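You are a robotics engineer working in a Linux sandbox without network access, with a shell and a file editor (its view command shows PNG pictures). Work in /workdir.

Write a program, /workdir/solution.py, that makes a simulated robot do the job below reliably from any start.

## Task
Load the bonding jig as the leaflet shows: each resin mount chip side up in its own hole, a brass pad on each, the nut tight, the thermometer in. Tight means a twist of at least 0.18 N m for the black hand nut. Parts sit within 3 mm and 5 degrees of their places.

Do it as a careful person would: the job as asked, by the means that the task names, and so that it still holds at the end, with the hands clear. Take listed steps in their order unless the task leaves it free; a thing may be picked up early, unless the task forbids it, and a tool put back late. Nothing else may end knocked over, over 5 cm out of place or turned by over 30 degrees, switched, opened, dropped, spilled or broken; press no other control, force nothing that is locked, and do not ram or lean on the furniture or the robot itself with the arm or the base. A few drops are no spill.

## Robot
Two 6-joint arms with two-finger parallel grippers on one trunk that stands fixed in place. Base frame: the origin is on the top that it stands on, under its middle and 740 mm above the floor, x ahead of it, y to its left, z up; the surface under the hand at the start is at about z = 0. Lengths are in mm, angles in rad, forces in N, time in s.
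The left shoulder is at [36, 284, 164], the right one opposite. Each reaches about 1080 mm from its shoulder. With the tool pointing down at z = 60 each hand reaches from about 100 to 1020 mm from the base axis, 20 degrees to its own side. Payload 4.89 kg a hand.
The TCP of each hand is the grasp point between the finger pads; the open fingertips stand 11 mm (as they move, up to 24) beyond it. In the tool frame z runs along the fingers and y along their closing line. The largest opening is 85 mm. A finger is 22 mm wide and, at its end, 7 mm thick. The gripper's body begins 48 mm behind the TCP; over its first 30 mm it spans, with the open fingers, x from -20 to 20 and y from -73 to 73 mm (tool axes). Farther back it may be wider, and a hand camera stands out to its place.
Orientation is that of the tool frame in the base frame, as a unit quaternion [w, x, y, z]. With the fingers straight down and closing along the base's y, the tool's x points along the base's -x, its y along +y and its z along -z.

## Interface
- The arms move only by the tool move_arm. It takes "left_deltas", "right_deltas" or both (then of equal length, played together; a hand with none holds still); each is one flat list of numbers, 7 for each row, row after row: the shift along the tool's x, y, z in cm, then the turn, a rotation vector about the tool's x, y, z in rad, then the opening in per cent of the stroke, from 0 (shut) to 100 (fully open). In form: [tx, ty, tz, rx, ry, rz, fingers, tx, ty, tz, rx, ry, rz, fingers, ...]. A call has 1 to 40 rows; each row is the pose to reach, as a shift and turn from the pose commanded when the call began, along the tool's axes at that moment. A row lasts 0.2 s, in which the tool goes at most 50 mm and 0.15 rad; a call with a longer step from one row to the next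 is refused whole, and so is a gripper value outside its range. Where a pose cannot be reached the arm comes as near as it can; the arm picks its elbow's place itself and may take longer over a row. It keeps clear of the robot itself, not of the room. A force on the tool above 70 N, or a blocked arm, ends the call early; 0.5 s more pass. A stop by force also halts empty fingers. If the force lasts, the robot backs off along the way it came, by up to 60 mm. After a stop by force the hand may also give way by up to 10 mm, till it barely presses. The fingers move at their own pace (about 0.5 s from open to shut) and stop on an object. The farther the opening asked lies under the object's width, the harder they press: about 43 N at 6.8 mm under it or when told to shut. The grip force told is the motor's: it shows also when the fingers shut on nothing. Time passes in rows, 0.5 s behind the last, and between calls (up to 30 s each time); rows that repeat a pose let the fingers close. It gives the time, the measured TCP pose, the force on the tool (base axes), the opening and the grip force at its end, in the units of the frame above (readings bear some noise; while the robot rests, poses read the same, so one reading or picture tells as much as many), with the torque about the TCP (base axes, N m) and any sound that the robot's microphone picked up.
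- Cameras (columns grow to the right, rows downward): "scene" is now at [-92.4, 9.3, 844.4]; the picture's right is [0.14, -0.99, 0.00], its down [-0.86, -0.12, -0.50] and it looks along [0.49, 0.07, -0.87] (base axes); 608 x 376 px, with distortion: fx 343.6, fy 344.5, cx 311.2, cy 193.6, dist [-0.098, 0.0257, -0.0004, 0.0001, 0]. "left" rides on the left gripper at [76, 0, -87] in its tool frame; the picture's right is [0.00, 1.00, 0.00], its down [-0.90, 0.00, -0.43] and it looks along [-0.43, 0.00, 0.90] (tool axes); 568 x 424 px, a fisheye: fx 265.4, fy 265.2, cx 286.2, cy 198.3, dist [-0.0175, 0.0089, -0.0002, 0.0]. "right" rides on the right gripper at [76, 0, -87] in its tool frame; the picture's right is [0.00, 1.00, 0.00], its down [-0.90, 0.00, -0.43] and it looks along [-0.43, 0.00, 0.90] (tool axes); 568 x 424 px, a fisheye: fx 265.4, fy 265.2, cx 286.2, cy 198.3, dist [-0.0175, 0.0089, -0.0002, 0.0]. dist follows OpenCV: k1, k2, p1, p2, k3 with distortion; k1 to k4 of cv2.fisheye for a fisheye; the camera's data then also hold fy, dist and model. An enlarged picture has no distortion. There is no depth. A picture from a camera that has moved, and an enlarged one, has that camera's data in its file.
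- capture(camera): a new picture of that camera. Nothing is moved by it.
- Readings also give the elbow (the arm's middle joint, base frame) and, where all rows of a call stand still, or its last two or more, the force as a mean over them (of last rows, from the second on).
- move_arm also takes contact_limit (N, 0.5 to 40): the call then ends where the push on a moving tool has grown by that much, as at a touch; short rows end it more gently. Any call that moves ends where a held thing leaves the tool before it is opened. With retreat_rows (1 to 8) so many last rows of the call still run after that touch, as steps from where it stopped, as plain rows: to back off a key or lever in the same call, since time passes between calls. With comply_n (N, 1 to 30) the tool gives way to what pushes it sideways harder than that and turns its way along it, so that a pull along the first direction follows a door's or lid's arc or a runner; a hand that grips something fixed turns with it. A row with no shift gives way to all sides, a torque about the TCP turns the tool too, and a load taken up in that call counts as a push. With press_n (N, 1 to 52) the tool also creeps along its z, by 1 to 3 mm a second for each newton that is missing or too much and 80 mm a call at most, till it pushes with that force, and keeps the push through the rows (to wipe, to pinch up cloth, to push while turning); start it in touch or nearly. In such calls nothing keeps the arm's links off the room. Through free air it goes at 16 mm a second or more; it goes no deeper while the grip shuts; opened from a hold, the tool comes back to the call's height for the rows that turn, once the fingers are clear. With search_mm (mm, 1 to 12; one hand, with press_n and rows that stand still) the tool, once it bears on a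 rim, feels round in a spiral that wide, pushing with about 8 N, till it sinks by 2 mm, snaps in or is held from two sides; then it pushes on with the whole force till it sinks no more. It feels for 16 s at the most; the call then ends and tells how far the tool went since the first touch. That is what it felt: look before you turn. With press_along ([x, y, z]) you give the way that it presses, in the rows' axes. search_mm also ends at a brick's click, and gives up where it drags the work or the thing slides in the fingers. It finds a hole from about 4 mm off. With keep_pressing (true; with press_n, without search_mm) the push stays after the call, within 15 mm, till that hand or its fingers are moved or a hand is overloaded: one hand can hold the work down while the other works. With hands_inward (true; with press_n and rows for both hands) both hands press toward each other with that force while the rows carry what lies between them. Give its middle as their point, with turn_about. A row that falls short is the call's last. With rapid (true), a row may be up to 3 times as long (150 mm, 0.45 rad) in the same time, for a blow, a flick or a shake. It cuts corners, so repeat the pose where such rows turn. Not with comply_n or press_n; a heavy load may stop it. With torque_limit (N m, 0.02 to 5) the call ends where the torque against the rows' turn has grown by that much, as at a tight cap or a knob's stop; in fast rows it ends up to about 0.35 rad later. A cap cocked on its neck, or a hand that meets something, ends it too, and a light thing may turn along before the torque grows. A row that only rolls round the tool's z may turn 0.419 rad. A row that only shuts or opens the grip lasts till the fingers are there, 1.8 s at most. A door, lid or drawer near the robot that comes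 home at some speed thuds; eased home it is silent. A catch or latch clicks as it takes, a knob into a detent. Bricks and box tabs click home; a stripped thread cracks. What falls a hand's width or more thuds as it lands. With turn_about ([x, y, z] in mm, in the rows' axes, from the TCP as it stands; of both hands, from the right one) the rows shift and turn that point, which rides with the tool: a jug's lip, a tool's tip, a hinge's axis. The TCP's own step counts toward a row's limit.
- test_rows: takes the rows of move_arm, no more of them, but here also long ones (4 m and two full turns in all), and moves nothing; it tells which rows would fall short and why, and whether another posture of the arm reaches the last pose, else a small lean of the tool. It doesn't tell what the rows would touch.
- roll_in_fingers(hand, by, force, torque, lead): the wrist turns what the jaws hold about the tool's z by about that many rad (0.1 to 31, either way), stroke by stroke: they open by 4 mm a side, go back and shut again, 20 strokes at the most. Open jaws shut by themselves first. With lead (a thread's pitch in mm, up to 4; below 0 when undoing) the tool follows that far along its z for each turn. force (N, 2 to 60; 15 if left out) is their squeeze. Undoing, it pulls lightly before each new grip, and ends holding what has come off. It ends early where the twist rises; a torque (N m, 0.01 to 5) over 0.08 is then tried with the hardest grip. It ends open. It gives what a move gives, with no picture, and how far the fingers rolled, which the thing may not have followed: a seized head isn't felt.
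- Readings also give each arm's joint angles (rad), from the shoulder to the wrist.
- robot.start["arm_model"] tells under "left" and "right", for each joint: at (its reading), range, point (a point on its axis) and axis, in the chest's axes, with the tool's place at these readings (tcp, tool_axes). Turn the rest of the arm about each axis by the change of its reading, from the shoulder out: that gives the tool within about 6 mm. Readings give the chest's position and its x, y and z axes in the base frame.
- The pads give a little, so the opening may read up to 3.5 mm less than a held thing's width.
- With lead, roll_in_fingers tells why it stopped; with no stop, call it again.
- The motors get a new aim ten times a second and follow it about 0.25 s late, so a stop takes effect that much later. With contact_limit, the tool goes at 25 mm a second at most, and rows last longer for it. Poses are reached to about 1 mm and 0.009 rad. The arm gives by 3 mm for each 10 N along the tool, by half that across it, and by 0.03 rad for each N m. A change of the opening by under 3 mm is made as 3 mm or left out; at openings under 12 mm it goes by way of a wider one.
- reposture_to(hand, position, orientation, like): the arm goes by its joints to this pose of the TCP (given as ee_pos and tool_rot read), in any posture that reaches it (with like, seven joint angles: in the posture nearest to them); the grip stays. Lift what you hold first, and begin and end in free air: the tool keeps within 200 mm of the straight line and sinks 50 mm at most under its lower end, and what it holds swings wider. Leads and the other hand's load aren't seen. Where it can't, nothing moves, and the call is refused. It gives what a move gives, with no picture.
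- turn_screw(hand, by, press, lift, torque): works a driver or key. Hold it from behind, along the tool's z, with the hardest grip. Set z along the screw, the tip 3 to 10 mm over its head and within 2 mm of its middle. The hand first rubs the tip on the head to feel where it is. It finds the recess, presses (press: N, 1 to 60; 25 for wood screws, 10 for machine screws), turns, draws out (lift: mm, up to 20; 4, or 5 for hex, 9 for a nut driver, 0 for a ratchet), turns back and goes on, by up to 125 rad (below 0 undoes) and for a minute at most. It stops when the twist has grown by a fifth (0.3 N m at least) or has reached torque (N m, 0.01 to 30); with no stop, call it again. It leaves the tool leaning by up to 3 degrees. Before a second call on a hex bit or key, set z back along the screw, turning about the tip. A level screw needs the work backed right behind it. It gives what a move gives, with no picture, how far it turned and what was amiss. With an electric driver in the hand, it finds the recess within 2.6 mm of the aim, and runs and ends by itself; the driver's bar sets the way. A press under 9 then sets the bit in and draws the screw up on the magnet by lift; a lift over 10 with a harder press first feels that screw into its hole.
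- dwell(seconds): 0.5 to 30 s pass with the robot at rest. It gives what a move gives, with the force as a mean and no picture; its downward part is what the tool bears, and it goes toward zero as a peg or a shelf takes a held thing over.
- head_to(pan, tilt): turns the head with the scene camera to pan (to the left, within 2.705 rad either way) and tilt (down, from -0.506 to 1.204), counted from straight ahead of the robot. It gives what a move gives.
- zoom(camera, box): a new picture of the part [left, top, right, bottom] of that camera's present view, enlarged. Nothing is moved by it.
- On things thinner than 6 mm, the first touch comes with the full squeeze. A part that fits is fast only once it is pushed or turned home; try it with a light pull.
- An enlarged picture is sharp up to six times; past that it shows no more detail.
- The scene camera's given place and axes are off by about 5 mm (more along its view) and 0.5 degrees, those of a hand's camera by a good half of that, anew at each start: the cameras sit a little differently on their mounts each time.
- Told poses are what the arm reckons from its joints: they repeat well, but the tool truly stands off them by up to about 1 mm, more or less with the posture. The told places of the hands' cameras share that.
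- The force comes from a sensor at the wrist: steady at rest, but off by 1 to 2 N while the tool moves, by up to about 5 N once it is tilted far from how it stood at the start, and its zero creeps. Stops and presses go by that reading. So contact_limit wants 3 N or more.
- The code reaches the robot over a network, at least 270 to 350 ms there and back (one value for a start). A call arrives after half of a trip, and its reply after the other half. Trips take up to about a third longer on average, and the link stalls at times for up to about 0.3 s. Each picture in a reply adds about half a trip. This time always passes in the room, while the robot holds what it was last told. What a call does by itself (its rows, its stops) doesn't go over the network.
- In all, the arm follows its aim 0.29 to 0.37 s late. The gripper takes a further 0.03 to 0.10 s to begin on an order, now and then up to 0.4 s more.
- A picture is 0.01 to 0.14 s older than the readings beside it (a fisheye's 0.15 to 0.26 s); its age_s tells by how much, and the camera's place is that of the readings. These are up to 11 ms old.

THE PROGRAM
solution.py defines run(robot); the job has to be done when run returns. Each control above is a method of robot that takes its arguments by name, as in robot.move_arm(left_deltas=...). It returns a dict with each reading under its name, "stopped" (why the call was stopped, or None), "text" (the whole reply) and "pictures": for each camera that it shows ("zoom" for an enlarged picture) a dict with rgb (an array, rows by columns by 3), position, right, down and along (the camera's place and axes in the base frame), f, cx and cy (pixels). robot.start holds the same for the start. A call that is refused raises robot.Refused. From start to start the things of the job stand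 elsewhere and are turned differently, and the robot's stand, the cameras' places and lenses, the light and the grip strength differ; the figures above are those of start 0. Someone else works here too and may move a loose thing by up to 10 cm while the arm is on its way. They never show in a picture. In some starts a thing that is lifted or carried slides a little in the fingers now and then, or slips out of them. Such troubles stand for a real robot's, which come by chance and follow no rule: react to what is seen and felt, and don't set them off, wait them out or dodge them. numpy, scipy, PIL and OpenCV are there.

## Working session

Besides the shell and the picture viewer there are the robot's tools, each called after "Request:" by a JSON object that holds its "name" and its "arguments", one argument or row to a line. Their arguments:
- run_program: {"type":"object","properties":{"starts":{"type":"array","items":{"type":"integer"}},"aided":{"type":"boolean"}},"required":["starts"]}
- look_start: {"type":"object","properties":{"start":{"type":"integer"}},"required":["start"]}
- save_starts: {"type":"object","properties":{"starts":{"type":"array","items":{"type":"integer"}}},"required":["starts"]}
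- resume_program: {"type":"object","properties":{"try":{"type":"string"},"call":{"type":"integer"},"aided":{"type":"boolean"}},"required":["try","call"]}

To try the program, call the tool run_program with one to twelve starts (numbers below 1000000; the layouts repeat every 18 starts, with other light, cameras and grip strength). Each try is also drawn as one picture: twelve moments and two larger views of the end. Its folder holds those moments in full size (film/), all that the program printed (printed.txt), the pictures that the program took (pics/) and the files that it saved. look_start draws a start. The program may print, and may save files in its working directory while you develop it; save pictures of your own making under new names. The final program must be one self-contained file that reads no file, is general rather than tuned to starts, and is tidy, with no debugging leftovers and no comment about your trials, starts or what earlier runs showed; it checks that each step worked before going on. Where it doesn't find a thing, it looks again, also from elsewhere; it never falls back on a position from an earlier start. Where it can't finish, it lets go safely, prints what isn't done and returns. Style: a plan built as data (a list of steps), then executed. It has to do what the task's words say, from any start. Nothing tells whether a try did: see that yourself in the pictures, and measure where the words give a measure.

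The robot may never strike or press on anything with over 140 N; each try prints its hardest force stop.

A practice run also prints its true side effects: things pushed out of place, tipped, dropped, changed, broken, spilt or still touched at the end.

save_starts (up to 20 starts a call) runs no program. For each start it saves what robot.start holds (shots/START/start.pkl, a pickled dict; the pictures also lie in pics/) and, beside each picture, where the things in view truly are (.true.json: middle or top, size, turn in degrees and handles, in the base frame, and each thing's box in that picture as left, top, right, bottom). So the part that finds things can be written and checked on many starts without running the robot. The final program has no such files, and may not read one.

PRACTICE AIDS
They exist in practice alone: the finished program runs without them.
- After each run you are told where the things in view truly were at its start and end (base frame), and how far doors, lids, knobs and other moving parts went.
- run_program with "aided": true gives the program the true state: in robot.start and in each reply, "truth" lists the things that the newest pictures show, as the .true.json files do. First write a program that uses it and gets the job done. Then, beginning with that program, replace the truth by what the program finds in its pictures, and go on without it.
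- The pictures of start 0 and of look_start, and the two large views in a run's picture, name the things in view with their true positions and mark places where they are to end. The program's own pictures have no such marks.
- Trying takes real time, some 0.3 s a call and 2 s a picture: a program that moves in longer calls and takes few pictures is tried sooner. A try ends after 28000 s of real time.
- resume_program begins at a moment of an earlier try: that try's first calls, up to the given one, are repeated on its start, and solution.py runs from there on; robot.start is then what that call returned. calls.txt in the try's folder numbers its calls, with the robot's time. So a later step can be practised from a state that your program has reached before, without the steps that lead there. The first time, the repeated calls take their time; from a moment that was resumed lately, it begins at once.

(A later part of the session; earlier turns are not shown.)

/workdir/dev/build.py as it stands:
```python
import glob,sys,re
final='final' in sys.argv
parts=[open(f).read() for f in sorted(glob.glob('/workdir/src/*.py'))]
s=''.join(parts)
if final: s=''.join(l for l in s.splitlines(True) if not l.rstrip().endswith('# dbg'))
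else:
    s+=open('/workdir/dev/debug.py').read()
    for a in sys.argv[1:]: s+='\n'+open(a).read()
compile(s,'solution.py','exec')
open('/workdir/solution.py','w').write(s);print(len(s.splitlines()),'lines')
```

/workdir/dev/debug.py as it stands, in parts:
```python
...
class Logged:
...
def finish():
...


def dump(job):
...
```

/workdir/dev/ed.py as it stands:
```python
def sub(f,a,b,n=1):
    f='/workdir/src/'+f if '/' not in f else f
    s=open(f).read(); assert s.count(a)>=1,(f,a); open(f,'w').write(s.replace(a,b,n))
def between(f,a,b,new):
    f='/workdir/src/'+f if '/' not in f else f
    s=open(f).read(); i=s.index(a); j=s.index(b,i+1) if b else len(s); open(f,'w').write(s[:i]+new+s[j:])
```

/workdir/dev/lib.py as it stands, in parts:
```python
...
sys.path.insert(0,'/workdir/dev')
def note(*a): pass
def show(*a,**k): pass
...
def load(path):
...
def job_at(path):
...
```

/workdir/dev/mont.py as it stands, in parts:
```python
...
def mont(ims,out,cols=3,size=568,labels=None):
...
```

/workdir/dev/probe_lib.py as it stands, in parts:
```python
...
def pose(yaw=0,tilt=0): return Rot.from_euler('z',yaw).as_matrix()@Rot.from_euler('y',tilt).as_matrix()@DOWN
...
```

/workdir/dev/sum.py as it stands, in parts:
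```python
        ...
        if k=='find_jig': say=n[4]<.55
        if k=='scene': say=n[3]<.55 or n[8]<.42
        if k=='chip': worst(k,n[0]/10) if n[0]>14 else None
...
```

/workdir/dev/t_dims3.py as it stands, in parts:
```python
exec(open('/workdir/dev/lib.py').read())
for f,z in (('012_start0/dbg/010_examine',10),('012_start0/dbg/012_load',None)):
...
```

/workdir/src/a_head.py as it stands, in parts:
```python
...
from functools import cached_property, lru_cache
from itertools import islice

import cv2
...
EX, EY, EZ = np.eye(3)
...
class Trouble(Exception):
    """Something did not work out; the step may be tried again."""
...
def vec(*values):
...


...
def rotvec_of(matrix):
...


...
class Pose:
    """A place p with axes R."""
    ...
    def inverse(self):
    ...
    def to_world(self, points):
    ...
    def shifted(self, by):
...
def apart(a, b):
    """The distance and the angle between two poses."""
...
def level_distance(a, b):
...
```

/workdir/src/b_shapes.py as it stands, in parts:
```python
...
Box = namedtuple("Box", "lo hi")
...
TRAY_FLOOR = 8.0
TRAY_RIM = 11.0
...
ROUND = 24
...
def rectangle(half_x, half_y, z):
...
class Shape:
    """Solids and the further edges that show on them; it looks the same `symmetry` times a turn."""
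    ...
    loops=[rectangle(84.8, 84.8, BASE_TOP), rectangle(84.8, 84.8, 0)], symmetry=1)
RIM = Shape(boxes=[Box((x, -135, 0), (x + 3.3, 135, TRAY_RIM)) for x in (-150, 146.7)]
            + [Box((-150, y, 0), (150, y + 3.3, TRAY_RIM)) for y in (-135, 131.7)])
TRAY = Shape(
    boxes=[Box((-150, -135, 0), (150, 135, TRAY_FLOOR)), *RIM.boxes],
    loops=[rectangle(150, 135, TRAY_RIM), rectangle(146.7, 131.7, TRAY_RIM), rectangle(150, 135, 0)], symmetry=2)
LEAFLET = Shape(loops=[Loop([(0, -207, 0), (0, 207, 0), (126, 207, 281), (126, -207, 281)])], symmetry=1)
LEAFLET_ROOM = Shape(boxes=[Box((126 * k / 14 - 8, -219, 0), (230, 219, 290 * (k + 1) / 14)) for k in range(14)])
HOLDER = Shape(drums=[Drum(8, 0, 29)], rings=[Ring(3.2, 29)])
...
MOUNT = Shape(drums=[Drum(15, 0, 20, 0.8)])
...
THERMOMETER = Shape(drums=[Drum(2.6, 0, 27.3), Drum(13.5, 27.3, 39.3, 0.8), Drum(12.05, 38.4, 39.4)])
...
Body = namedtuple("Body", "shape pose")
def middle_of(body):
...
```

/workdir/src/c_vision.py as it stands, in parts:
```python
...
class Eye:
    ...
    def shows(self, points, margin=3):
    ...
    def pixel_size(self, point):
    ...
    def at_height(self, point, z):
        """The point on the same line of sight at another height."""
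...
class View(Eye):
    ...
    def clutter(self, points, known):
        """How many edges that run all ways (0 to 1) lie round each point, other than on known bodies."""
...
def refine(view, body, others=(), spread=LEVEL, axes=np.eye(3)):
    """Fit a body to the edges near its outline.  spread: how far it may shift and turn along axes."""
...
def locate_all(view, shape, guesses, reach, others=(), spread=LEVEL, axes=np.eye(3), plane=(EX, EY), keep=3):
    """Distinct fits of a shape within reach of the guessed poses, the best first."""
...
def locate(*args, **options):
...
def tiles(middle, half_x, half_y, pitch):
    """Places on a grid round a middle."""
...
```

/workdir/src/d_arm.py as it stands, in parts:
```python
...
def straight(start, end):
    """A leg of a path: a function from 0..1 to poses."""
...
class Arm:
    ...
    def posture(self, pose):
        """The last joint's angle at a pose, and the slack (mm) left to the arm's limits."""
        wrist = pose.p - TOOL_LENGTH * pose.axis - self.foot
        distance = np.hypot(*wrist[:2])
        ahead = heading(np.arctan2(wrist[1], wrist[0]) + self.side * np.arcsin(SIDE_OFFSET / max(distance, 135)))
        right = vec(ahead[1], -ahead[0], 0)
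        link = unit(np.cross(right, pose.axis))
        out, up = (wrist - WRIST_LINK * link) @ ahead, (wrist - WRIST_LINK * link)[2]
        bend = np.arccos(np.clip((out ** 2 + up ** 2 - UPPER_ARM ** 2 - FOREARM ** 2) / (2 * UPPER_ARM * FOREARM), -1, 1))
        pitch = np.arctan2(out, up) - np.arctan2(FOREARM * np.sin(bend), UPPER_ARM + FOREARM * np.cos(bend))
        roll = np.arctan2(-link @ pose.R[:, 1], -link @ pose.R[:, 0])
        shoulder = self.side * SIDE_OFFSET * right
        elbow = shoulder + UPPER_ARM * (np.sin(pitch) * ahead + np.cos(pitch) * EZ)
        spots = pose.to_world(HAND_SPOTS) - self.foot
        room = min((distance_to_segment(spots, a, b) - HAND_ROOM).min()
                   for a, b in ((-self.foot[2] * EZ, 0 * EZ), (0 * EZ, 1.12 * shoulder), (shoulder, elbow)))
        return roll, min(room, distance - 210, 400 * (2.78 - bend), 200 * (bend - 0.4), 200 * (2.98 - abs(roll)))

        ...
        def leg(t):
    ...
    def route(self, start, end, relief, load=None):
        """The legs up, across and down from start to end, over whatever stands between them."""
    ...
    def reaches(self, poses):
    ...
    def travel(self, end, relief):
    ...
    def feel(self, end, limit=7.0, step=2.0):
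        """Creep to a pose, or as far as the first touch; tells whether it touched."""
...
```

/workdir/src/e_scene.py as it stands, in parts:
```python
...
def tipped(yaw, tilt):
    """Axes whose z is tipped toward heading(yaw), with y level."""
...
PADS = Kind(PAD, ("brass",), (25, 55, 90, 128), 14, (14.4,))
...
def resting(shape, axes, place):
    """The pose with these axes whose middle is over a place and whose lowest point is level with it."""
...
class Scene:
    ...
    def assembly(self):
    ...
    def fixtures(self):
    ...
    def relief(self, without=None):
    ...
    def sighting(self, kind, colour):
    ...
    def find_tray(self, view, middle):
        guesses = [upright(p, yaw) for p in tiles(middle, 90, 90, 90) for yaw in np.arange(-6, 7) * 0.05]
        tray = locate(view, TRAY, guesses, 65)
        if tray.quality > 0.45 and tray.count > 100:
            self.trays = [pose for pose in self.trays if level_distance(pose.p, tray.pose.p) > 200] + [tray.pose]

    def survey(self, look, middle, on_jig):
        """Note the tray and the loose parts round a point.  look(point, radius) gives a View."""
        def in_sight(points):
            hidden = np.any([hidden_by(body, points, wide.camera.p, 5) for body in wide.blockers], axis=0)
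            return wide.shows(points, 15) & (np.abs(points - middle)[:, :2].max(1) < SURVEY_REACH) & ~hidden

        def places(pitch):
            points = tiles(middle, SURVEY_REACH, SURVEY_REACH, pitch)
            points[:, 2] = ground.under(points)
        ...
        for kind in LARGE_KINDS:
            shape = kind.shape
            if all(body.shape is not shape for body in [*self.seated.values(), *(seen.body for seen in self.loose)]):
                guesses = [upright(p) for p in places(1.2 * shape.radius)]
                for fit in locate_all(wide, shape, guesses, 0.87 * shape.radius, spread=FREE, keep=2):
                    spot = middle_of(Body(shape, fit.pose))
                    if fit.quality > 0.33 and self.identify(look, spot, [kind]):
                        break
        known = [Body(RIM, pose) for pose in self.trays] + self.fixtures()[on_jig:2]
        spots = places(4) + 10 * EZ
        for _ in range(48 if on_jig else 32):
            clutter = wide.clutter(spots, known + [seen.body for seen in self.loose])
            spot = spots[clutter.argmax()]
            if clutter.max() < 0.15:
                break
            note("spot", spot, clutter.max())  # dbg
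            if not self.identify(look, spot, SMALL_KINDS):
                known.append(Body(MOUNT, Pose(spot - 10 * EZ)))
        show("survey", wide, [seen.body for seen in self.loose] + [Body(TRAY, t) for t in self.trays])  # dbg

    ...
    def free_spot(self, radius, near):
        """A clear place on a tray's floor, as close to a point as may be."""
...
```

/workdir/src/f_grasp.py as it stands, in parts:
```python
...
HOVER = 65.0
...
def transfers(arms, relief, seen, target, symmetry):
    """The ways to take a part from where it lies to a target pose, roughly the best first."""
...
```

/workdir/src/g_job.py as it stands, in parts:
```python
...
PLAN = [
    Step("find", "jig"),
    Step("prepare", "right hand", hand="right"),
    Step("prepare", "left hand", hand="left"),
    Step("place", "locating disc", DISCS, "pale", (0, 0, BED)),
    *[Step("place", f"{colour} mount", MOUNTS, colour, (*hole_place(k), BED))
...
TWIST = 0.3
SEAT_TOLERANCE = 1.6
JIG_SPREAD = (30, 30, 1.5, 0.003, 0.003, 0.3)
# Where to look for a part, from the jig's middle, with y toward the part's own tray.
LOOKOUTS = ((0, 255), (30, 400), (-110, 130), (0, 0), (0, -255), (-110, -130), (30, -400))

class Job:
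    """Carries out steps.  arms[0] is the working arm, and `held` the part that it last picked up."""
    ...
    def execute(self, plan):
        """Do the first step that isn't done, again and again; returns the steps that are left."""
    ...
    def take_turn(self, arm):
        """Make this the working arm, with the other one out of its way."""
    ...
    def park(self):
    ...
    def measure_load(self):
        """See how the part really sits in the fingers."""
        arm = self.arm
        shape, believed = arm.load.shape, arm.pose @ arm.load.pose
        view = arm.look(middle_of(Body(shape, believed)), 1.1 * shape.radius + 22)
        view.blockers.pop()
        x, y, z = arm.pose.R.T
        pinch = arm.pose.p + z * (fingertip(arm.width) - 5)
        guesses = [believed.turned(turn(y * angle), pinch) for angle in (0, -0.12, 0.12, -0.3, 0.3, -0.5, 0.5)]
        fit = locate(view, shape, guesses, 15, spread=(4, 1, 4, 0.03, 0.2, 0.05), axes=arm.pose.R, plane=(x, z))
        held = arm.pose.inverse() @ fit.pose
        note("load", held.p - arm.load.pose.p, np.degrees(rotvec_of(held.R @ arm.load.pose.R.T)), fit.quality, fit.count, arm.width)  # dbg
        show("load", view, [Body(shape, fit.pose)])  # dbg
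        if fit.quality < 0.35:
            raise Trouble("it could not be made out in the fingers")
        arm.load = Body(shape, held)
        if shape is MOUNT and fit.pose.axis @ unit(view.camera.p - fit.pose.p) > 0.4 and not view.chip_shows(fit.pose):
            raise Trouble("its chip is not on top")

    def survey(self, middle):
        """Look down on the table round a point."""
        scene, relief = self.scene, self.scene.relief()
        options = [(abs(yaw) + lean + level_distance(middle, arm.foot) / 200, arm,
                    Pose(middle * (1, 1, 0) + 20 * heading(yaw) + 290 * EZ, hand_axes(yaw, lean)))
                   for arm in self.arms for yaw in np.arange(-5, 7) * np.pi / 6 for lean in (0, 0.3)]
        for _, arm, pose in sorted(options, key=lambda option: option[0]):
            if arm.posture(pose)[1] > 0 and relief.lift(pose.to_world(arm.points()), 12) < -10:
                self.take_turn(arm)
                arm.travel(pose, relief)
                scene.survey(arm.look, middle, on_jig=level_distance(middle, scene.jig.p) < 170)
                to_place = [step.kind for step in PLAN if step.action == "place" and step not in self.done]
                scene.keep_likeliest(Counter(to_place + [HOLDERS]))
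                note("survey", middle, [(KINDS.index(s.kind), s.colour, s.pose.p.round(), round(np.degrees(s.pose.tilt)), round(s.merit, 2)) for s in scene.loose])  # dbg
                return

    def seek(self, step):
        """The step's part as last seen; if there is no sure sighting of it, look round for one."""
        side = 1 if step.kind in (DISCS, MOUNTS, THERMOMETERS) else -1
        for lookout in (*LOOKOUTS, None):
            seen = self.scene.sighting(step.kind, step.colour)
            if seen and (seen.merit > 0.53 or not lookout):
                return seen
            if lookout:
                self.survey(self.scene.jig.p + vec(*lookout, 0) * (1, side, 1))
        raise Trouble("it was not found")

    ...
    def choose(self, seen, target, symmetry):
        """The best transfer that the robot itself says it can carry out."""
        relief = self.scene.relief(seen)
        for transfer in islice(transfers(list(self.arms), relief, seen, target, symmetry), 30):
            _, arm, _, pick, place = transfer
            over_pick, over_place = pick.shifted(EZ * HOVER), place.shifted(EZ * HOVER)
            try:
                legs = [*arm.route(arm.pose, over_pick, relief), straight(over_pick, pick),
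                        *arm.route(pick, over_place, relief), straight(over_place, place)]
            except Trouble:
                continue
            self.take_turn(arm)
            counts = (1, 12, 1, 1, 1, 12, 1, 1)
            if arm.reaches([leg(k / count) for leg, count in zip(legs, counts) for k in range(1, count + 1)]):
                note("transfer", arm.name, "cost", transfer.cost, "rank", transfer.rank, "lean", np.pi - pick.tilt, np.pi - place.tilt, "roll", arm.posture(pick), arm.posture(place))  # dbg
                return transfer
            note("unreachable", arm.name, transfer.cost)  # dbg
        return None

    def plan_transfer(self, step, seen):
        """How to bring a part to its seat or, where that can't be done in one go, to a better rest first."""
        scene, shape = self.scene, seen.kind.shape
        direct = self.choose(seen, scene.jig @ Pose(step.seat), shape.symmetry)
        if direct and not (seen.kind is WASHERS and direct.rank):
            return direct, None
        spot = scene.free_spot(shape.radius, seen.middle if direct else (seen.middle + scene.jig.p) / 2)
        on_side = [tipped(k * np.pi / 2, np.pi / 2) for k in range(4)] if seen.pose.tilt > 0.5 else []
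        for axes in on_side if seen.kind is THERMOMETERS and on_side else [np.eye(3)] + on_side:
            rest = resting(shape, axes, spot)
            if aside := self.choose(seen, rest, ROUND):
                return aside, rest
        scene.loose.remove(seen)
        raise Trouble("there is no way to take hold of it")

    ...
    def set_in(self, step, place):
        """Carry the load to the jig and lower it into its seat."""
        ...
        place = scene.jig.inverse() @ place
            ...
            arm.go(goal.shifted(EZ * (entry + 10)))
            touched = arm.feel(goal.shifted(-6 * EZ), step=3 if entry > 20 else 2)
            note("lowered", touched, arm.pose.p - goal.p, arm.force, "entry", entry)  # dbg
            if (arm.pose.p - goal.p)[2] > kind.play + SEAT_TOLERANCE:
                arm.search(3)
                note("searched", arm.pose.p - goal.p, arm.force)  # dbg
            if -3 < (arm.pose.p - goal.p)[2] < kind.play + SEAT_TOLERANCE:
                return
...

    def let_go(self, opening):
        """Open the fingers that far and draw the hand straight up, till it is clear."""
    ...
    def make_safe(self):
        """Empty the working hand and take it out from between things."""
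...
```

```bash
cd /workdir; python - <<'E'
import sys; sys.path.insert(0,'dev')
from ed import *
between('g_job.py','        relief = self.scene.relief(seen)\n        for transfer in islice','    def plan_transfer','''        relief, failed = self.scene.relief(seen), {arm: [] for arm in self.arms}
        for transfer in transfers(list(self.arms), relief, seen, target, symmetry):
            _, arm, _, pick, place = transfer
            if len(failed[arm]) > 10 or any(apart(pick, other)[1] < 0.3 for other in failed[arm]):
                continue
            failed[arm].append(pick)
            over_pick, over_place = pick.shifted(EZ * HOVER), place.shifted(EZ * HOVER)
            try:
                legs = [*arm.route(arm.pose, over_pick, relief), straight(over_pick, pick),
                        *arm.route(pick, over_place, relief), straight(over_place, place)]
            except Trouble:
                continue
            self.take_turn(arm)
            counts = (1, 12, 1, 1, 1, 12, 1, 1)
            if arm.reaches([leg(k / count) for leg, count in zip(legs, counts) for k in range(1, count + 1)]):
                note("transfer", arm.name, "cost", transfer.cost, "rank", transfer.rank, "lean", np.pi - pick.tilt, np.pi - place.tilt, "roll", arm.posture(pick), arm.posture(place))  # dbg
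                return transfer
            note("unreachable", arm.name, transfer.cost)  # dbg
        return None

''')
sub('g_job.py',"relief, failed = self.scene.relief(seen), {arm: [] for arm in self.arms}","relief, tried = self.scene.relief(seen), {arm: [] for arm in self.arms}")
sub('g_job.py',"failed[arm]","tried[arm]",9)
sub('a_head.py',"from itertools import islice\n","")
sub('/workdir/dev/lib.py',"def note(*a): pass","from itertools import islice\ndef note(*a): pass")
sub('d_arm.py',"""        return roll, min(room, distance - 210,""","""        room = min(room, np.hypot(*(spots[:, :2] + self.foot[:2] * (0, 2)).T).min() - 230)
        return roll, min(room, distance - 210,""")
sub('g_job.py',"""            if (arm.pose.p - goal.p)[2] > kind.play + SEAT_TOLERANCE:
""","""            highest = kind.play + (1.6 if kind is PADS else 2.8)
            if (arm.pose.p - goal.p)[2] > highest:
""")
sub('g_job.py',"if -3 < (arm.pose.p - goal.p)[2] < kind.play + SEAT_TOLERANCE:","if touched and -5 < (arm.pose.p - goal.p)[2] < highest:")
sub('g_job.py',"SEAT_TOLERANCE = 1.6\n","")
sub('g_job.py',"touched = arm.feel(goal.shifted(-6 * EZ)","touched = arm.feel(goal.shifted(-7 * EZ)")
E
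cat > /tmp/t.py <<'E'
import sys; sys.path.insert(0,'/workdir/dev')
from lib import *
job=job_at(sorted(glob.glob('runs/015_start13/state/*'))[-1]); sc=job.scene; step=PLAN[-1]; seen=sc.sighting(step.kind,step.colour)
for t in islice(transfers(job.arms,sc.relief(seen),seen,sc.jig@Pose(step.seat),ROUND),3): print(t.arm.name,t.cost,t.rank,np.pi-t.pick.tilt)
E
python /tmp/t.py; python dev/build.py
```

```text
left 2.738309005333747 0 0.5500000000191494
left 2.780281642285895 0 0.5500000000155425
left 2.8573330199606266 0 0.550000000021452
1783 lines
```

Request:
{"name": "run_program", "arguments": {
  "starts": [31,3,7,1]
}}

```text
start 31: the program ran to its end; ended at 900 s after 377 calls; force stops 0; side effects: none; picture: runs/016_start31/film.png
truly, at the start (base frame, mm): bonding jig base middle [340.0, 20.0, 58.0], turned -90.0 degrees; white locating disc middle [405.0, 305.0, 21.0], turned -90.0 degrees; red resin mount middle [237.0, 270.0, 18.0], turned -90.0 degrees; black resin mount middle [300.0, 345.0, 18.0], turned -90.0 degrees; yellow resin mount middle [237.0, 195.0, 18.0], turned -90.0 degrees; green resin mount middle [300.0, 195.0, 18.0], turned -90.0 degrees; orange resin mount middle [293.0, 278.0, 18.0], turned -85.0 degrees; blue resin mount middle [237.0, 345.0, 18.0], turned -90.0 degrees; brass pressure pad middle [311.0, -172.0, 23.0], turned -90.0 degrees; brass pressure pad middle [311.0, -247.0, 23.0], turned -90.0 degrees; brass pressure pad middle [312.0, -322.0, 23.0], turned -90.0 degrees; brass pressure pad middle [243.0, -172.0, 23.0], turned -90.0 degrees; brass pressure pad middle [243.0, -247.0, 23.0], turned -90.0 degrees; brass pressure pad middle [241.0, -307.0, 23.0], turned 13.0 degrees; pressure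 plate middle [422.0, -184.0, 19.0], turned -90.0 degrees; red buffer sleeve middle [361.0, -366.0, 16.0], turned 39.0 degrees
truly, at the end (base frame, mm): bonding jig base middle [339.0, 20.0, 58.0], turned -90.0 degrees; white locating disc middle [339.0, 20.0, 34.0], turned -90.0 degrees; red resin mount middle [339.0, -28.0, 31.0], turned 177.0 degrees; black resin mount middle [380.0, -4.0, 31.0], turned -122.0 degrees; yellow resin mount middle [380.0, 44.0, 31.0], turned -73.0 degrees; green resin mount middle [339.0, 68.0, 31.0], turned -118.0 degrees; orange resin mount middle [297.0, 44.0, 31.0], turned -86.0 degrees; blue resin mount middle [297.0, -5.0, 31.0], turned -133.0 degrees; brass pressure pad middle [297.0, -4.0, 52.0], turned -89.0 degrees; brass pressure pad middle [339.0, 68.0, 52.0], turned -59.0 degrees; brass pressure pad middle [338.0, -29.0, 52.0], turned -60.0 degrees; brass pressure pad middle [297.0, 44.0, 52.0], turned -91.0 degrees; brass pressure pad middle [381.0, 44.0, 52.0], turned -86.0 degrees; brass pressure pad middle [380.0, -4.0, 52.0], turned -35.0 degrees; pressure plate middle [339.0, 20.0, 61.0], turned -90.0 degrees; red buffer sleeve middle [339.0, 19.0, 80.0], turned 38.0 degrees
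The jig is loaded.

start 3: the program ran to its end; ended at 906 s after 387 calls; force stops 0; side effects: none; picture: runs/016_start3/film.png
truly, at the start (base frame, mm): bonding jig base middle [340.0, 70.0, 58.0], turned -90.0 degrees; white locating disc middle [414.0, 379.0, 21.0], turned -13.0 degrees; red resin mount middle [237.0, 320.0, 18.0], turned -90.0 degrees; black resin mount middle [294.0, 434.0, 18.0], turned 7.0 degrees; yellow resin mount middle [237.0, 245.0, 18.0], turned -90.0 degrees; green resin mount middle [210.0, 385.0, 18.0], turned -162.0 degrees; orange resin mount middle [286.0, 334.0, 18.0], turned -112.0 degrees; blue resin mount middle [214.0, 445.0, 20.0], turned 75.0 degrees; brass pressure pad middle [304.0, -105.0, 23.0], turned -90.0 degrees; brass pressure pad middle [304.0, -180.0, 23.0], turned -90.0 degrees; brass pressure pad middle [304.0, -236.0, 23.0], turned -118.0 degrees; brass pressure pad middle [236.0, -105.0, 23.0], turned -90.0 degrees; brass pressure pad middle [226.0, -193.0, 23.0], turned 5.0 degrees; brass pressure pad middle [236.0, -255.0, 23.0], turned -90.0 degrees; pressure plate middle [415.0, -118.0, 19.0], turned -90.0 degrees; red buffer sleeve middle [344.0, -298.0, 16.0], turned 171.0 degrees
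truly, at the end (base frame, mm): bonding jig base middle [339.0, 70.0, 58.0], turned -90.0 degrees; white locating disc middle [340.0, 70.0, 34.0], turned -90.0 degrees; red resin mount middle [340.0, 22.0, 31.0], turned -79.0 degrees; black resin mount middle [381.0, 47.0, 31.0], turned -25.0 degrees; yellow resin mount middle [381.0, 94.0, 31.0], turned -91.0 degrees; green resin mount middle [340.0, 118.0, 31.0], turned -57.0 degrees; orange resin mount middle [298.0, 94.0, 31.0], turned 131.0 degrees; blue resin mount middle [298.0, 46.0, 31.0], turned 14.0 degrees; brass pressure pad middle [298.0, 46.0, 52.0], turned -90.0 degrees; brass pressure pad middle [339.0, 118.0, 52.0], turned -90.0 degrees; brass pressure pad middle [381.0, 46.0, 52.0], turned -118.0 degrees; brass pressure pad middle [298.0, 95.0, 52.0], turned -91.0 degrees; brass pressure pad middle [381.0, 94.0, 52.0], turned 4.0 degrees; brass pressure pad middle [340.0, 22.0, 52.0], turned -90.0 degrees; pressure plate middle [339.0, 70.0, 61.0], turned -90.0 degrees; red buffer sleeve middle [339.0, 69.0, 80.0], turned 170.0 degrees
The jig is loaded.

start 7: the program ran to its end; ended at 2295 s after 947 calls; force stops 0; side effects: none; picture: runs/016_start7/film.png
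truly, at the start (base frame, mm): bonding jig base middle [340.0, -30.0, 58.0], turned -90.0 degrees; white locating disc middle [405.0, 255.0, 21.0], turned -90.0 degrees; red resin mount middle [225.0, 222.0, 18.0], turned -53.0 degrees; black resin mount middle [285.0, 329.0, 18.0], turned -45.0 degrees; yellow resin mount middle [237.0, 145.0, 18.0], turned -90.0 degrees; green resin mount middle [300.0, 145.0, 18.0], turned -90.0 degrees; orange resin mount middle [300.0, 220.0, 18.0], turned -90.0 degrees; blue resin mount middle [237.0, 295.0, 18.0], turned -90.0 degrees; brass pressure pad middle [277.0, -271.0, 23.0], turned 70.0 degrees; brass pressure pad middle [408.0, -318.0, 23.0], turned 9.0 degrees; brass pressure pad middle [304.0, -355.0, 23.0], turned -90.0 degrees; brass pressure pad middle [236.0, -205.0, 23.0], turned -90.0 degrees; brass pressure pad middle [213.0, -278.0, 23.0], turned 135.0 degrees; brass pressure pad middle [236.0, -355.0, 23.0], turned -90.0 degrees; pressure plate middle [415.0, -218.0, 19.0], turned -90.0 degrees; red buffer sleeve middle [455.0, -325.0, 16.0], turned -90.0 degrees
truly, at the end (base frame, mm): bonding jig base middle [340.0, -30.0, 58.0], turned -90.0 degrees; white locating disc middle [339.0, -30.0, 34.0], turned -90.0 degrees; red resin mount middle [340.0, -78.0, 31.0], turned 53.0 degrees; black resin mount middle [381.0, -53.0, 31.0], turned -76.0 degrees; yellow resin mount middle [380.0, -6.0, 31.0], turned -91.0 degrees; green resin mount middle [339.0, 18.0, 31.0], turned -146.0 degrees; orange resin mount middle [297.0, -6.0, 31.0], turned -86.0 degrees; blue resin mount middle [298.0, -54.0, 31.0], turned 147.0 degrees; brass pressure pad middle [297.0, -6.0, 52.0], turned 70.0 degrees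; brass pressure pad middle [381.0, -6.0, 52.0], turned 10.0 degrees; brass pressure pad middle [381.0, -54.0, 52.0], turned -91.0 degrees; brass pressure pad middle [298.0, -53.0, 52.0], turned -91.0 degrees; brass pressure pad middle [339.0, 18.0, 52.0], turned 135.0 degrees; brass pressure pad middle [340.0, -78.0, 52.0], turned -60.0 degrees; pressure plate middle [340.0, -30.0, 61.0], turned -90.0 degrees; red buffer sleeve middle [339.0, -31.0, 80.0], turned -92.0 degrees
While trying to place the green mount: the fingers did not get hold of it
While trying to place the thermometer: it was not found
While trying to place the thermometer: it was not found
While trying to place the thermometer: it was not found
While trying to place the thermometer: it was not found
While trying to place the thermometer: it was not found
While trying to place the thermometer: it was not found
While trying to place the thermometer: it was not found
While trying to place the thermometer: it was not found
Not done: place the thermometer

start 1: the program ran to its end; ended at 909 s after 385 calls; force stops 0; side effects: none; picture: runs/016_start1/film.png
truly, at the start (base frame, mm): bonding jig base middle [290.0, -30.0, 58.0], turned -90.0 degrees; white locating disc middle [351.0, 282.0, 21.0], turned -167.0 degrees; red resin mount middle [187.0, 220.0, 18.0], turned -90.0 degrees; black resin mount middle [231.0, 319.0, 18.0], turned 86.0 degrees; yellow resin mount middle [187.0, 145.0, 18.0], turned -90.0 degrees; green resin mount middle [250.0, 145.0, 18.0], turned -90.0 degrees; orange resin mount middle [232.0, 236.0, 18.0], turned 89.0 degrees; blue resin mount middle [187.0, 295.0, 18.0], turned -90.0 degrees; brass pressure pad middle [254.0, -205.0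, 23.0], turned -90.0 degrees; brass pressure pad middle [254.0, -280.0, 23.0], turned -90.0 degrees; brass pressure pad middle [254.0, -355.0, 23.0], turned -90.0 degrees; brass pressure pad middle [186.0, -205.0, 23.0], turned -90.0 degrees; brass pressure pad middle [193.0, -260.0, 23.0], turned 5.0 degrees; brass pressure pad middle [168.0, -361.0, 23.0], turned -7.0 degrees; pressure plate middle [365.0, -218.0, 19.0], turned -90.0 degrees; red buffer sleeve middle [449.0, -424.0, 8.0], turned 74.0 degrees
truly, at the end (base frame, mm): bonding jig base middle [290.0, -30.0, 58.0], turned -90.0 degrees; white locating disc middle [289.0, -31.0, 34.0], turned -91.0 degrees; red resin mount middle [289.0, -79.0, 31.0], turned -62.0 degrees; black resin mount middle [330.0, -55.0, 31.0], turned 85.0 degrees; yellow resin mount middle [330.0, -7.0, 31.0], turned -92.0 degrees; green resin mount middle [289.0, 17.0, 31.0], turned -119.0 degrees; orange resin mount middle [248.0, -7.0, 31.0], turned 46.0 degrees; blue resin mount middle [247.0, -54.0, 31.0], turned 107.0 degrees; brass pressure pad middle [248.0, -54.0, 52.0], turned -90.0 degrees; brass pressure pad middle [330.0, -7.0, 52.0], turned -90.0 degrees; brass pressure pad middle [331.0, -54.0, 52.0], turned -120.0 degrees; brass pressure pad middle [247.0, -7.0, 52.0], turned -92.0 degrees; brass pressure pad middle [289.0, 17.0, 52.0], turned 5.0 degrees; brass pressure pad middle [289.0, -79.0, 52.0], turned -69.0 degrees; pressure plate middle [289.0, -30.0, 61.0], turned -90.0 degrees; red buffer sleeve middle [289.0, -31.0, 80.0], turned 87.0 degrees
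The jig is loaded.
```

```bash
cd /workdir; sed -i "s/if k=='scene': say=n\[3\]<.55 or n\[8\]<.42/if k=='scene': worst('scene',n[3]); worst('leaflet',n[8])/; s/if k=='chip': .*/pass/" dev/sum.py; python dev/sum.py 016 | cut -c1-200 | awk '!(/survey/ && $1>400)' | grep -v 'again'; grep ' survey ' runs/016_start7/log.txt | awk '$1>340' | head -8 | cut -c1-150
```

```text
## 016_start1  385  908.6 1941 finished
30 survey 10 parts; 
59 survey 18 parts; 
269 pad on the red mo | transfer right cost 3.219 rank 0 lean 0.700 0.700 roll (0.490 8.713) (-0.520 224.235)
272 pad on the red mo | transfer right cost 3.174 rank 0 lean 0.700 0.700 roll (0.497 9.314) (-0.520 224.235)
337 washer | confirm [0.57,0.05,-0.04] 2.905 0.887 171
381 thermometer | searched [0.16,0.04,-0.64] [0.40,0.70,-0.70]
lowest {'scene': 0.52, 'leaflet': 0.85, 'examine': 0.7, 'jig': 0.72, 'load': 0.74, 'confirm': 0.74}
## 016_start3  387  906.1 1865 finished
30 survey 10 parts; 
59 survey 18 parts; 2blue[214,447,10]/10/0.75
80 blue mount | examine [214.37,447.66,10.36] [0.16,0.35,0.01] 9.160 0.848 blue
339 washer | confirm [0.18,1.42,-1.79] 1.710 0.881 166
lowest {'scene': 0.53, 'leaflet': 0.77, 'examine': 0.69, 'jig': 0.64, 'load': 0.73, 'confirm': 0.67, 'unreachable': 4}
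## 016_start31  377  899.7 1822 finished
28 survey 10 parts; 
55 survey 19 parts; 
100 orange mount | load [-0.59,0.05,3.66] [-0.43,-0.41,-0.01] 0.849 255 29.200
329 washer | confirm [-0.97,0.50,0.46] 3.110 0.878 173
359 thermometer | transfer left cost 2.752 rank 0 lean 0.550 0.550 roll (-0.651 17.252) (-0.241 187.405)
lowest {'scene': 0.47, 'leaflet': 0.69, 'examine': 0.76, 'jig': 0.7, 'load': 0.74, 'confirm': 0.77}
## 016_start7  947 2294.7 4111 finished
27 survey 9 parts; 
53 survey 17 parts; 
112 green mount | TROUBLE the fingers did not get hold of it [300.70,144.30,37.40]
129 survey 14 parts; 2yellow[238,145,8]/0/0.61
211 pad on the blue m | jig [342.20,-30.45,0.12] -0.003 [0.12,-0.38,0] 0.581 283
343 survey 2 parts; 
350 survey 3 parts; 
351 washer | transfer right cost 1.333 rank 1 lean 0.000 0.000 roll (0.268 168.172) (-0.669 259.329)
352 washer | transfer right cost 1.204 rank 1 lean 0.000 0.000 roll (0.268 168.172) (0.175 141.777)
355 washer | transfer right cost 1.333 rank 1 lean 0.000 0.000 roll (0.268 167.788) (-0.669 259.329)
356 washer | transfer right cost 1.195 rank 1 lean 0.000 0.000 roll (0.268 167.788) (0.180 131.667)
381 washer | searched [-1.66,-0.72,1.71] [0.60,1.20,0.30]
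384 washer | confirm [-0.67,-0.64,1.07] 3.301 0.896 173
470 thermometer | TROUBLE it was not found [390.40,-431.70,289.30]
539 thermometer | TROUBLE it was not found [391,-429.80,289.40]
606 thermometer | TROUBLE it was not found [390.50,-430.90,290.30]
674 thermometer | TROUBLE it was not found [392.30,-430.10,289.80]
740 thermometer | TROUBLE it was not found [389.90,-430.50,288.80]
809 thermometer | TROUBLE it was not found [391.60,-430.40,289.10]
876 thermometer | TROUBLE it was not found [391.80,-429.80,289.60]
944 thermometer | TROUBLE it was not found [392.30,-430.60,289.90]
lowest {'scene': 0.49, 'leaflet': 0.82, 'examine': 0.71, 'jig': 0.58, 'load': 0.72, 'confirm': 0.76}
 343  667.8 1092 survey [341.24,-285.31,0] ((6 black [394,-398,8] 0 0.810) (8 black [406,130,8] 0 0.780))
 350  679.4 1114 survey [371.24,-430.31,0] ((5 pale [474,-397,8] 0 0.660) (6 black [395,-398,8] 0 0.830) (8 black [406,130,8] 0 0.780))
 419  980.9 2047 survey [341.60,224.50,0] ((8 black [406,130,8] 0 0.810))
 425  993.1 2070 survey [371.60,369.50,0] ((8 black [406,130,8] 0 0.810))
 434 1008.0 2108 survey [231.60,99.50,0] ((8 black [405,130,8] 0 0.780))
 451 1036.9 2205 survey [341.60,-30.50,0] ((8 black [407,129,8] 0 0.770))
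 456 1087.1 2223 survey [341.60,-285.50,0] ((8 black [407,129,8] 0 0.770))
 465 1098.1 2257 survey [231.60,-160.50,0] ((8 black [407,129,8] 0 0.770))
```

```bash
cd /workdir; python - <<'E'
import sys; sys.path.insert(0,'dev')
from mont import mont
import glob,cv2,re
run='runs/016_start7/'
fs=sorted(glob.glob(run+'dbg/*survey.jpg'))
fs=fs[:2]+fs[3:5]+fs[5:9]
mont([cv2.imread(f)[...,::-1].copy() for f in fs],'/tmp/m.png',4,480,[f[-14:] for f in fs])
E
awk '$1<=53' runs/016_start7/log.txt | grep -E ' spot |identify \(' | cut -c17-90 | paste - - | tail -34 | cut -c1-130 | grep -v '0 0.[789]'
```

```text
 spot [209.42,-309.26,18] 0.299	    identify ((7 68 0.250))
 spot [209.42,-249.26,18] 0.243	    identify ((7 68 0.290) (7 68 0.170))
 spot [245.42,-289.26,18] 0.178	    identify ()
    identify ((2 0 0.660) (8 0 0.250) (6 0 0.250) (7 0 0.240))	 spot [232.79,224.64,18] 0.652
    identify ((7 7 0.480) (7 67 0.340) (7 67 0.330) (4 90 0.100))	    identify ((7 0 0.310))
 spot [208.79,244.64,18] 0.260	    identify ((7 6 0.470) (7 67 0.320) (8 0 0.250))
    identify ((7 0 0.310))	 spot [268.79,296.64,18] 0.224
    identify ((7 12 0.360) (7 72 0.230) (4 87 0.100))	    identify ((7 0 0.260))
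 spot [108.79,384.64,10] 0.214	    identify ()
 spot [404.79,148.64,18] 0.190	    identify ((4 90 0.310) (4 90 0.310) (7 54 0.260) (7 180 0.220))
```

View /tmp/m.png

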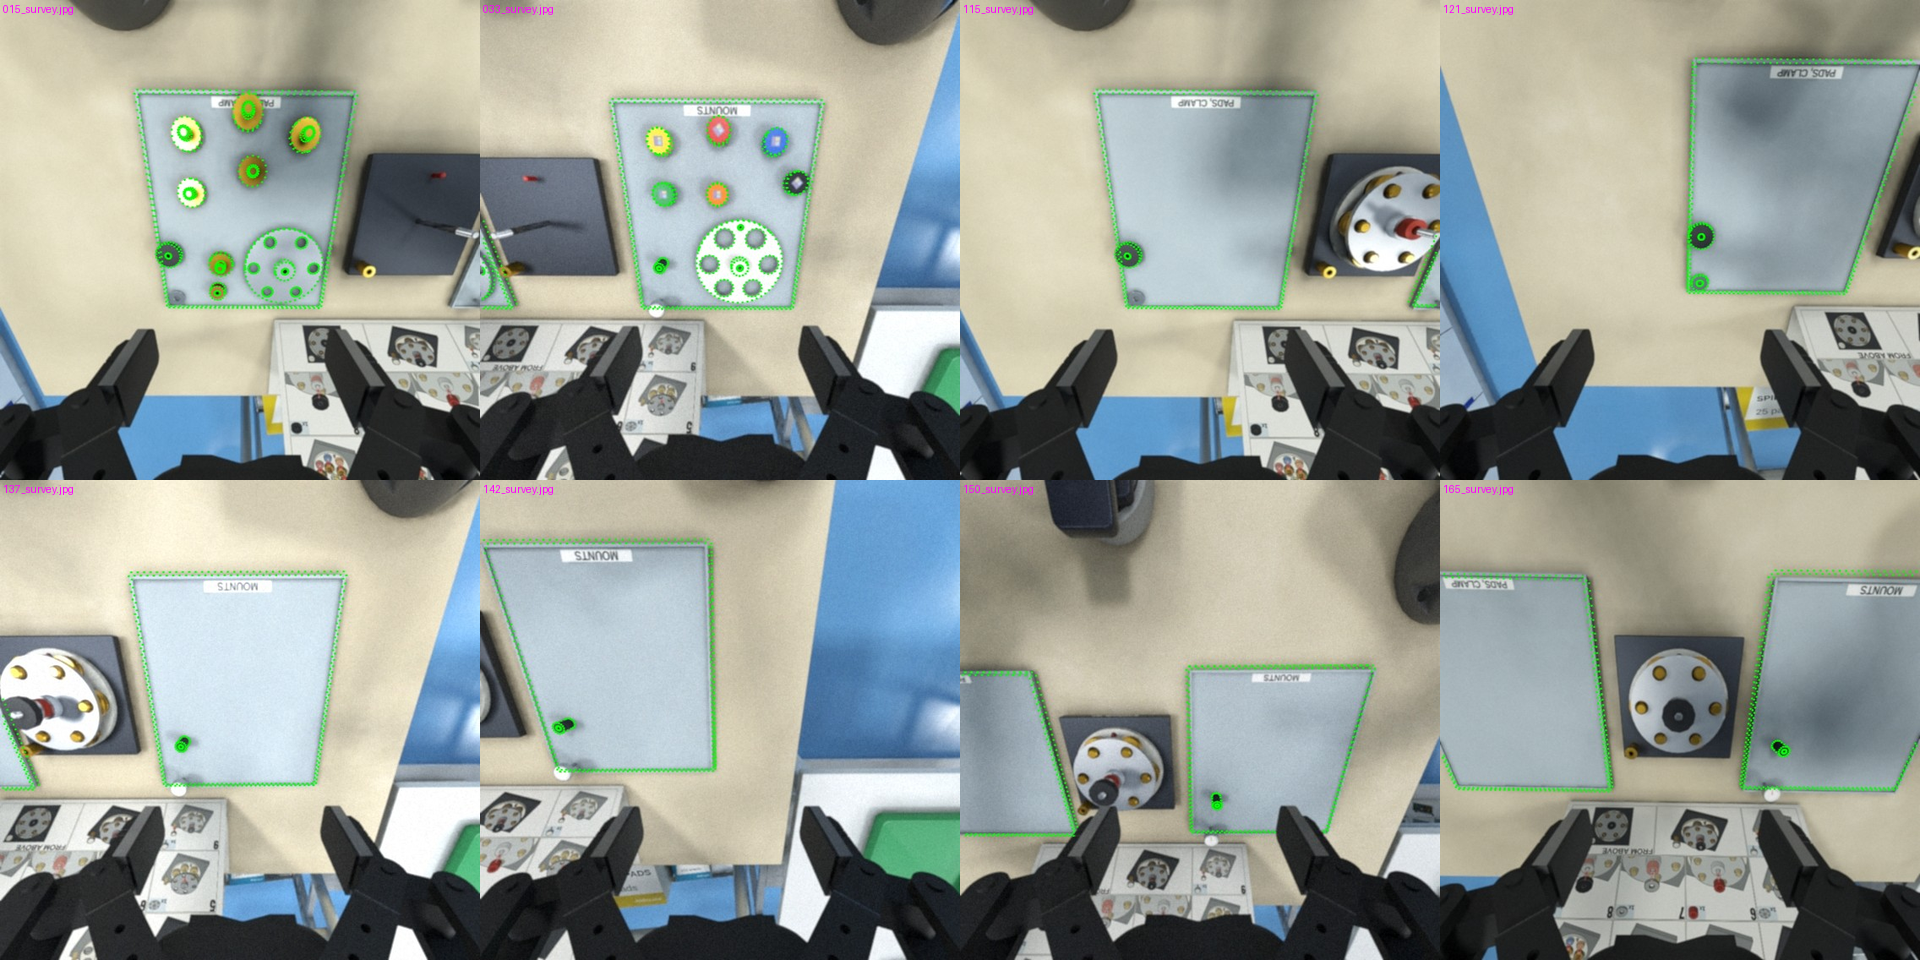

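```bash
cd /workdir; cat > /tmp/t.py <<'E'
import sys; sys.path.insert(0,'/workdir/dev')
from lib import *
job=job_at(sorted(glob.glob('runs/016_start7/state/*'))[2]); sc=job.scene
ims=[]
for n,p in (('015',(474,-397)),('033',(478,130)),('115',(474,-397)),('137',(478,130)),('142',(478,130)),('165',(478,130))):
    v,b,o=load(f'runs/016_start7/dbg/{n}_survey.pkl'); pts=tiles(p,30,30,4)+18*EZ
    known=[x for x in b if x.shape.drums]+sc.fixtures()[:2]
    print(n,round(v.pixel_size(pts[0]),2),v.clutter(pts,known+[Body(RIM,t) for t in sc.trays]).max(),v.clutter(pts,known).max(), [round(float(v.clutter(tiles(t.to_world(vec(x,y,0)),12,12,4)+10*EZ,known).max()),2) for t in sc.trays for x in(-145,145) for y in (-130,130) if v.shows(t.to_world(vec(x,y,0)),20)])
E
python /tmp/t.py
```

```text
015 1.38 0.1642111 0.46393257 [0.42, 0.44, 0.46, 0.32, 0.35]
033 1.42 0.08201761 0.4866168 [0.37, 0.47, 0.43, 0.5, 0.29]
115 1.38 0.1461217 0.44048974 [0.42, 0.44, 0.44, 0.29, 0.41]
137 1.42 0.12912364 0.5041107 [0.38, 0.46, 0.47, 0.52, 0.32]
142 1.36 0.08927523 0.38000476 [0.41, 0.38, 0.37]
165 1.39 0.088873856 0.43837374 [0.33, 0.22, 0.43, 0.32, 0.38, 0.21]
```

```bash
cd /workdir; f(){ grep -v ' pic \|identify\| spot \| chip ' runs/$1/log.txt | awk -v a=$2 -v b=$3 '$1>=a && $1<=b' | cut -c1-4,17-150; }; f 016_start7 106 112; f 016_start7 130 137;  f 016_start7 354 384; echo; f 016_start1 376 384; f 016_start31 97 106; f 016_start3 334 339
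```

```text
 107 examine [300.80,144.47,8] [-0.49,-0.49,0.00] 0.000 0.860 green
 108 transfer left cost 0.350 rank 0 lean 0.000 0.000 roll (-0.823 119.675) (-0.885 249.192)
 112 grip 0.000 [-0.10,-0.17,-0.60] [0.10,0.10,0.50]
 112 TROUBLE the fingers did not get hold of it [300.70,144.30,37.40]
 112 == place the green mount
 130 transfer left cost 0.454 rank 0 lean 0.000 0.000 roll (-0.017 172.089) (-0.885 249.192)
 132 examine [342.22,113.78,8.00] [-0.85,-0.29,-0.00] 0.000 0.709 green
 133 transfer left cost 0.424 rank 0 lean 0.000 0.000 roll (-0.004 171.710) (-0.885 249.192)
 137 grip 29.600 [-0.12,-0.48,-0.50] [-0.10,0.40,0.50]
 354 examine [473.10,-395.77,8.00] [-0.41,0.80,-0.00] 0.000 0.782 pale
 355 transfer right cost 1.333 rank 1 lean 0.000 0.000 roll (0.268 167.788) (-0.669 259.329)
 356 transfer right cost 1.195 rank 1 lean 0.000 0.000 roll (0.268 167.788) (0.180 131.667)
 361 grip 27.500 [0.50,0.77,0.12] [-0.80,0.20,1.60]
 365 == place the washer
 366 transfer right cost 0.299 rank 0 lean 0.000 0.000 roll (0.187 130.577) (-0.669 259.329)
 368 examine [432.64,-352.55,8.00] [-0.07,-0.89,-0.10] 0.000 0.789 pale
 369 transfer right cost 0.299 rank 0 lean 0.000 0.000 roll (0.191 130.295) (-0.669 259.329)
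 374 grip 27.900 [0.46,0.35,0.02] [0.20,-0.10,-0.10]
 376 jig [341.22,-30.30,-0.09] -0.005 [0.02,-0.01,0] 0.842 174
 377 load [1.08,-0.67,-1.66] [0.05,1.97,-0.00] 0.834 192 27.900
 380 lowered True [0.04,0.08,28.11] [-0.30,0.30,-0.70] entry 28.093
 381    STOPPED move_arm stopped in row 2 (right hand): it sank and bears again, or is held from two sides; the commanded pose is now the 
 381    SEARCH stopped in row 2 (right hand): it sank and bears again, or is held from two sides; the commanded pose is now the measured o
 381 searched [-1.66,-0.72,1.71] [0.60,1.20,0.30]
 384 confirm [-0.67,-0.64,1.07] 3.301 0.896 173
 384 == place the hand nut

 376 jig [289.34,-30.11,-0.41] -0.006 [-0.27,-0.28,0] 0.768 192
 377 load [1.45,0.10,-1.71] [0.75,1.26,-0.03] 0.758 314 26.500
 380 lowered True [-0.14,0.44,23.26] [-0.10,0.10,-1] entry 25.776
 381    STOPPED move_arm stopped in row 2 (right hand): it sank and bears again, or is held from two sides; the commanded pose is now the 
 381    SEARCH stopped in row 2 (right hand): it sank and bears again, or is held from two sides; the commanded pose is now the measured o
 381 searched [0.16,0.04,-0.64] [0.40,0.70,-0.70]
 384 confirm [0.30,-0.13,-0.31] 0.370 0.896 317
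  97 grip 29.200 [0.23,0.14,0.10] [0.10,0.20,0.90]
  99 jig [339.77,19.64,0.63] -0.004 [0.53,-0.93,0] 0.699 280
  99 guide [-0.25,0.10,0.00] 0.808 295
 100 load [-0.59,0.05,3.66] [-0.43,-0.41,-0.01] 0.849 255 29.200
 103 lowered True [-0.19,-0.14,-0.56] [0,0.80,1.80] entry 8.598
 106 confirm [-0.62,0.58,0.08] 0.206 0.906 215
 106 == place the green mount
 336 lowered True [-0.07,-0.09,0.47] [-0.70,-0.80,1.10] entry 28.111
 339 confirm [0.18,1.42,-1.79] 1.710 0.881 166
 339 == place the hand nut
```

```bash
cd /workdir; python - <<'E'
import sys; sys.path.insert(0,'dev')
from ed import *
between('b_shapes.py','RIM = Shape','    loops=[rectangle(150, 135, TRAY_RIM)','''TRAY = Shape(
    boxes=[Box((-150, -135, 0), (150, 135, TRAY_FLOOR)),
           *[Box((x, -135, 0), (x + 3.3, 135, TRAY_RIM)) for x in (-150, 146.7)],
           *[Box((-150, y, 0), (150, y + 3.3, TRAY_RIM)) for y in (-135, 131.7)]],
''')
sub('e_scene.py',"known = [Body(RIM, pose) for pose in self.trays] + self.fixtures()[on_jig:2]","known = [Body(LEAFLET_ROOM, self.leaflet)] + ([] if on_jig else [self.assembly()])")
sub('e_scene.py',"def survey(self, look, middle, on_jig):","def survey(self, look, middle, faintest):")
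sub('e_scene.py',"        known = [Body(LEAFLET_ROOM","        on_jig = level_distance(middle, self.jig.p) < 170\n        known = [Body(LEAFLET_ROOM")
sub('e_scene.py',"if clutter.max() < 0.15:","if clutter.max() < faintest:")
sub('e_scene.py',"for _ in range(48 if on_jig else 32):","for _ in range(56 if on_jig else 40):")
sub('g_job.py',"scene.survey(arm.look, middle, on_jig=level_distance(middle, scene.jig.p) < 170)","scene.survey(arm.look, middle, faintest)")
sub('g_job.py',"    def survey(self, middle):\n        \"\"\"Look down on the table round a point.\"\"\"","    def survey(self, middle, faintest=0.16):\n        \"\"\"Look down on the table round a point, and closely at every spot with that much clutter.\"\"\"")
sub('g_job.py',"vec(*lookout, 0) * (1, side, 1))","vec(*lookout, 0) * (1, side, 1), faintest=0.1)")
sub('g_job.py',"LOOKOUTS = ((0, 255), (30, 400), (-110, 130), (0, 0), (0, -255), (-110, -130), (30, -400))","LOOKOUTS = ((0, 255), (130, 180), (30, 420), (-110, 130), (0, 0), (0, -255), (130, -180), (-110, -130), (30, -420))")
sub('e_scene.py',"""        tray = locate(view, TRAY, guesses, 65)
        if tray.quality""","""        fits = locate_all(view, TRAY, guesses, 65) + [refine(view, Body(TRAY, pose)) for pose in self.trays]
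        tray = max(fits, key=lambda fit: (fit.quality - 0.3) * fit.count)
        if tray.quality""")
between('g_job.py','        held = arm.pose.inverse() @ fit.pose\n','        if shape is MOUNT and','''        show("load", view, [Body(shape, fit.pose)])  # dbg
        held = arm.pose.inverse() @ fit.pose  # dbg
        note("load", held.p - arm.load.pose.p, np.degrees(rotvec_of(held.R @ arm.load.pose.R.T)), fit.quality, fit.count, arm.width)  # dbg
        if fit.quality < 0.35:
            raise Trouble("it could not be made out in the fingers")
        # One picture tells the depth to about 2 mm only: unless the part slid, the grasp tells it better.
        seen, height = middle_of(Body(shape, fit.pose)), middle_of(Body(shape, believed))[2]
        trust_grasp = abs(seen[2] - height) < 2.2 and shape is not THERMOMETER
        arm.load = Body(shape, arm.pose.inverse() @ fit.pose.shifted((view.at_height(seen, height) - seen) * trust_grasp))
''')
E
cat > dev/x_drop.py <<'E'
import random as _random
def run(robot):
    robot = Logged(robot)
    job = Job(robot)
    job.execute(PLAN[:3])
    rnd = _random.Random(int(job.scene.jig.p[0] * 1000))
    for name, lean, height in DROPS:
        step = next(s for s in PLAN if s.part == name)
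        seen = job.seek(step)
        relief = job.scene.relief(seen)
        spot = job.scene.free_spot(seen.kind.shape.radius + 8, seen.middle)
        rest = resting(seen.kind.shape, tipped(rnd.choice([0, 1, 2, 3]) * np.pi / 2, lean), spot + EZ * height)
        transfer = job.choose(seen, rest, ROUND)
        if not transfer:
            note("no drop", name)
            continue
        try:
            job.pick(seen, transfer)
            job.arm.travel(transfer.place, job.scene.relief())
            job.held.pose = rest
            job.scene.loose.append(job.held)
            job.let_go(70)
            job.held.merit_ = 0
            job.held.quality = 0.0
            note("dropped", name, spot)
        except Trouble as t:
            note("TROUBLE in drop", t)
    job.scene.loose = []
    for side in (-1, 1):
        job.survey(job.scene.jig.p + side * 255 * EY)
    dump(job)
    print("left:", [str(s) for s in job.execute(PLAN[:LAST])])
    job.make_safe()
    job.park()
    finish()
E
cat > /tmp/d.py <<'E'
DROPS=[("blue mount",1.5,25),("orange mount",1.5,110),("green mount",1.2,70),("pad on the blue mount",1.5,30),("pad on the orange mount",1.4,110),("pad on the green mount",1.0,80)]
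LAST=16
E
python dev/build.py dev/x_drop.py /tmp/d.py
```

```text
1827 lines
```

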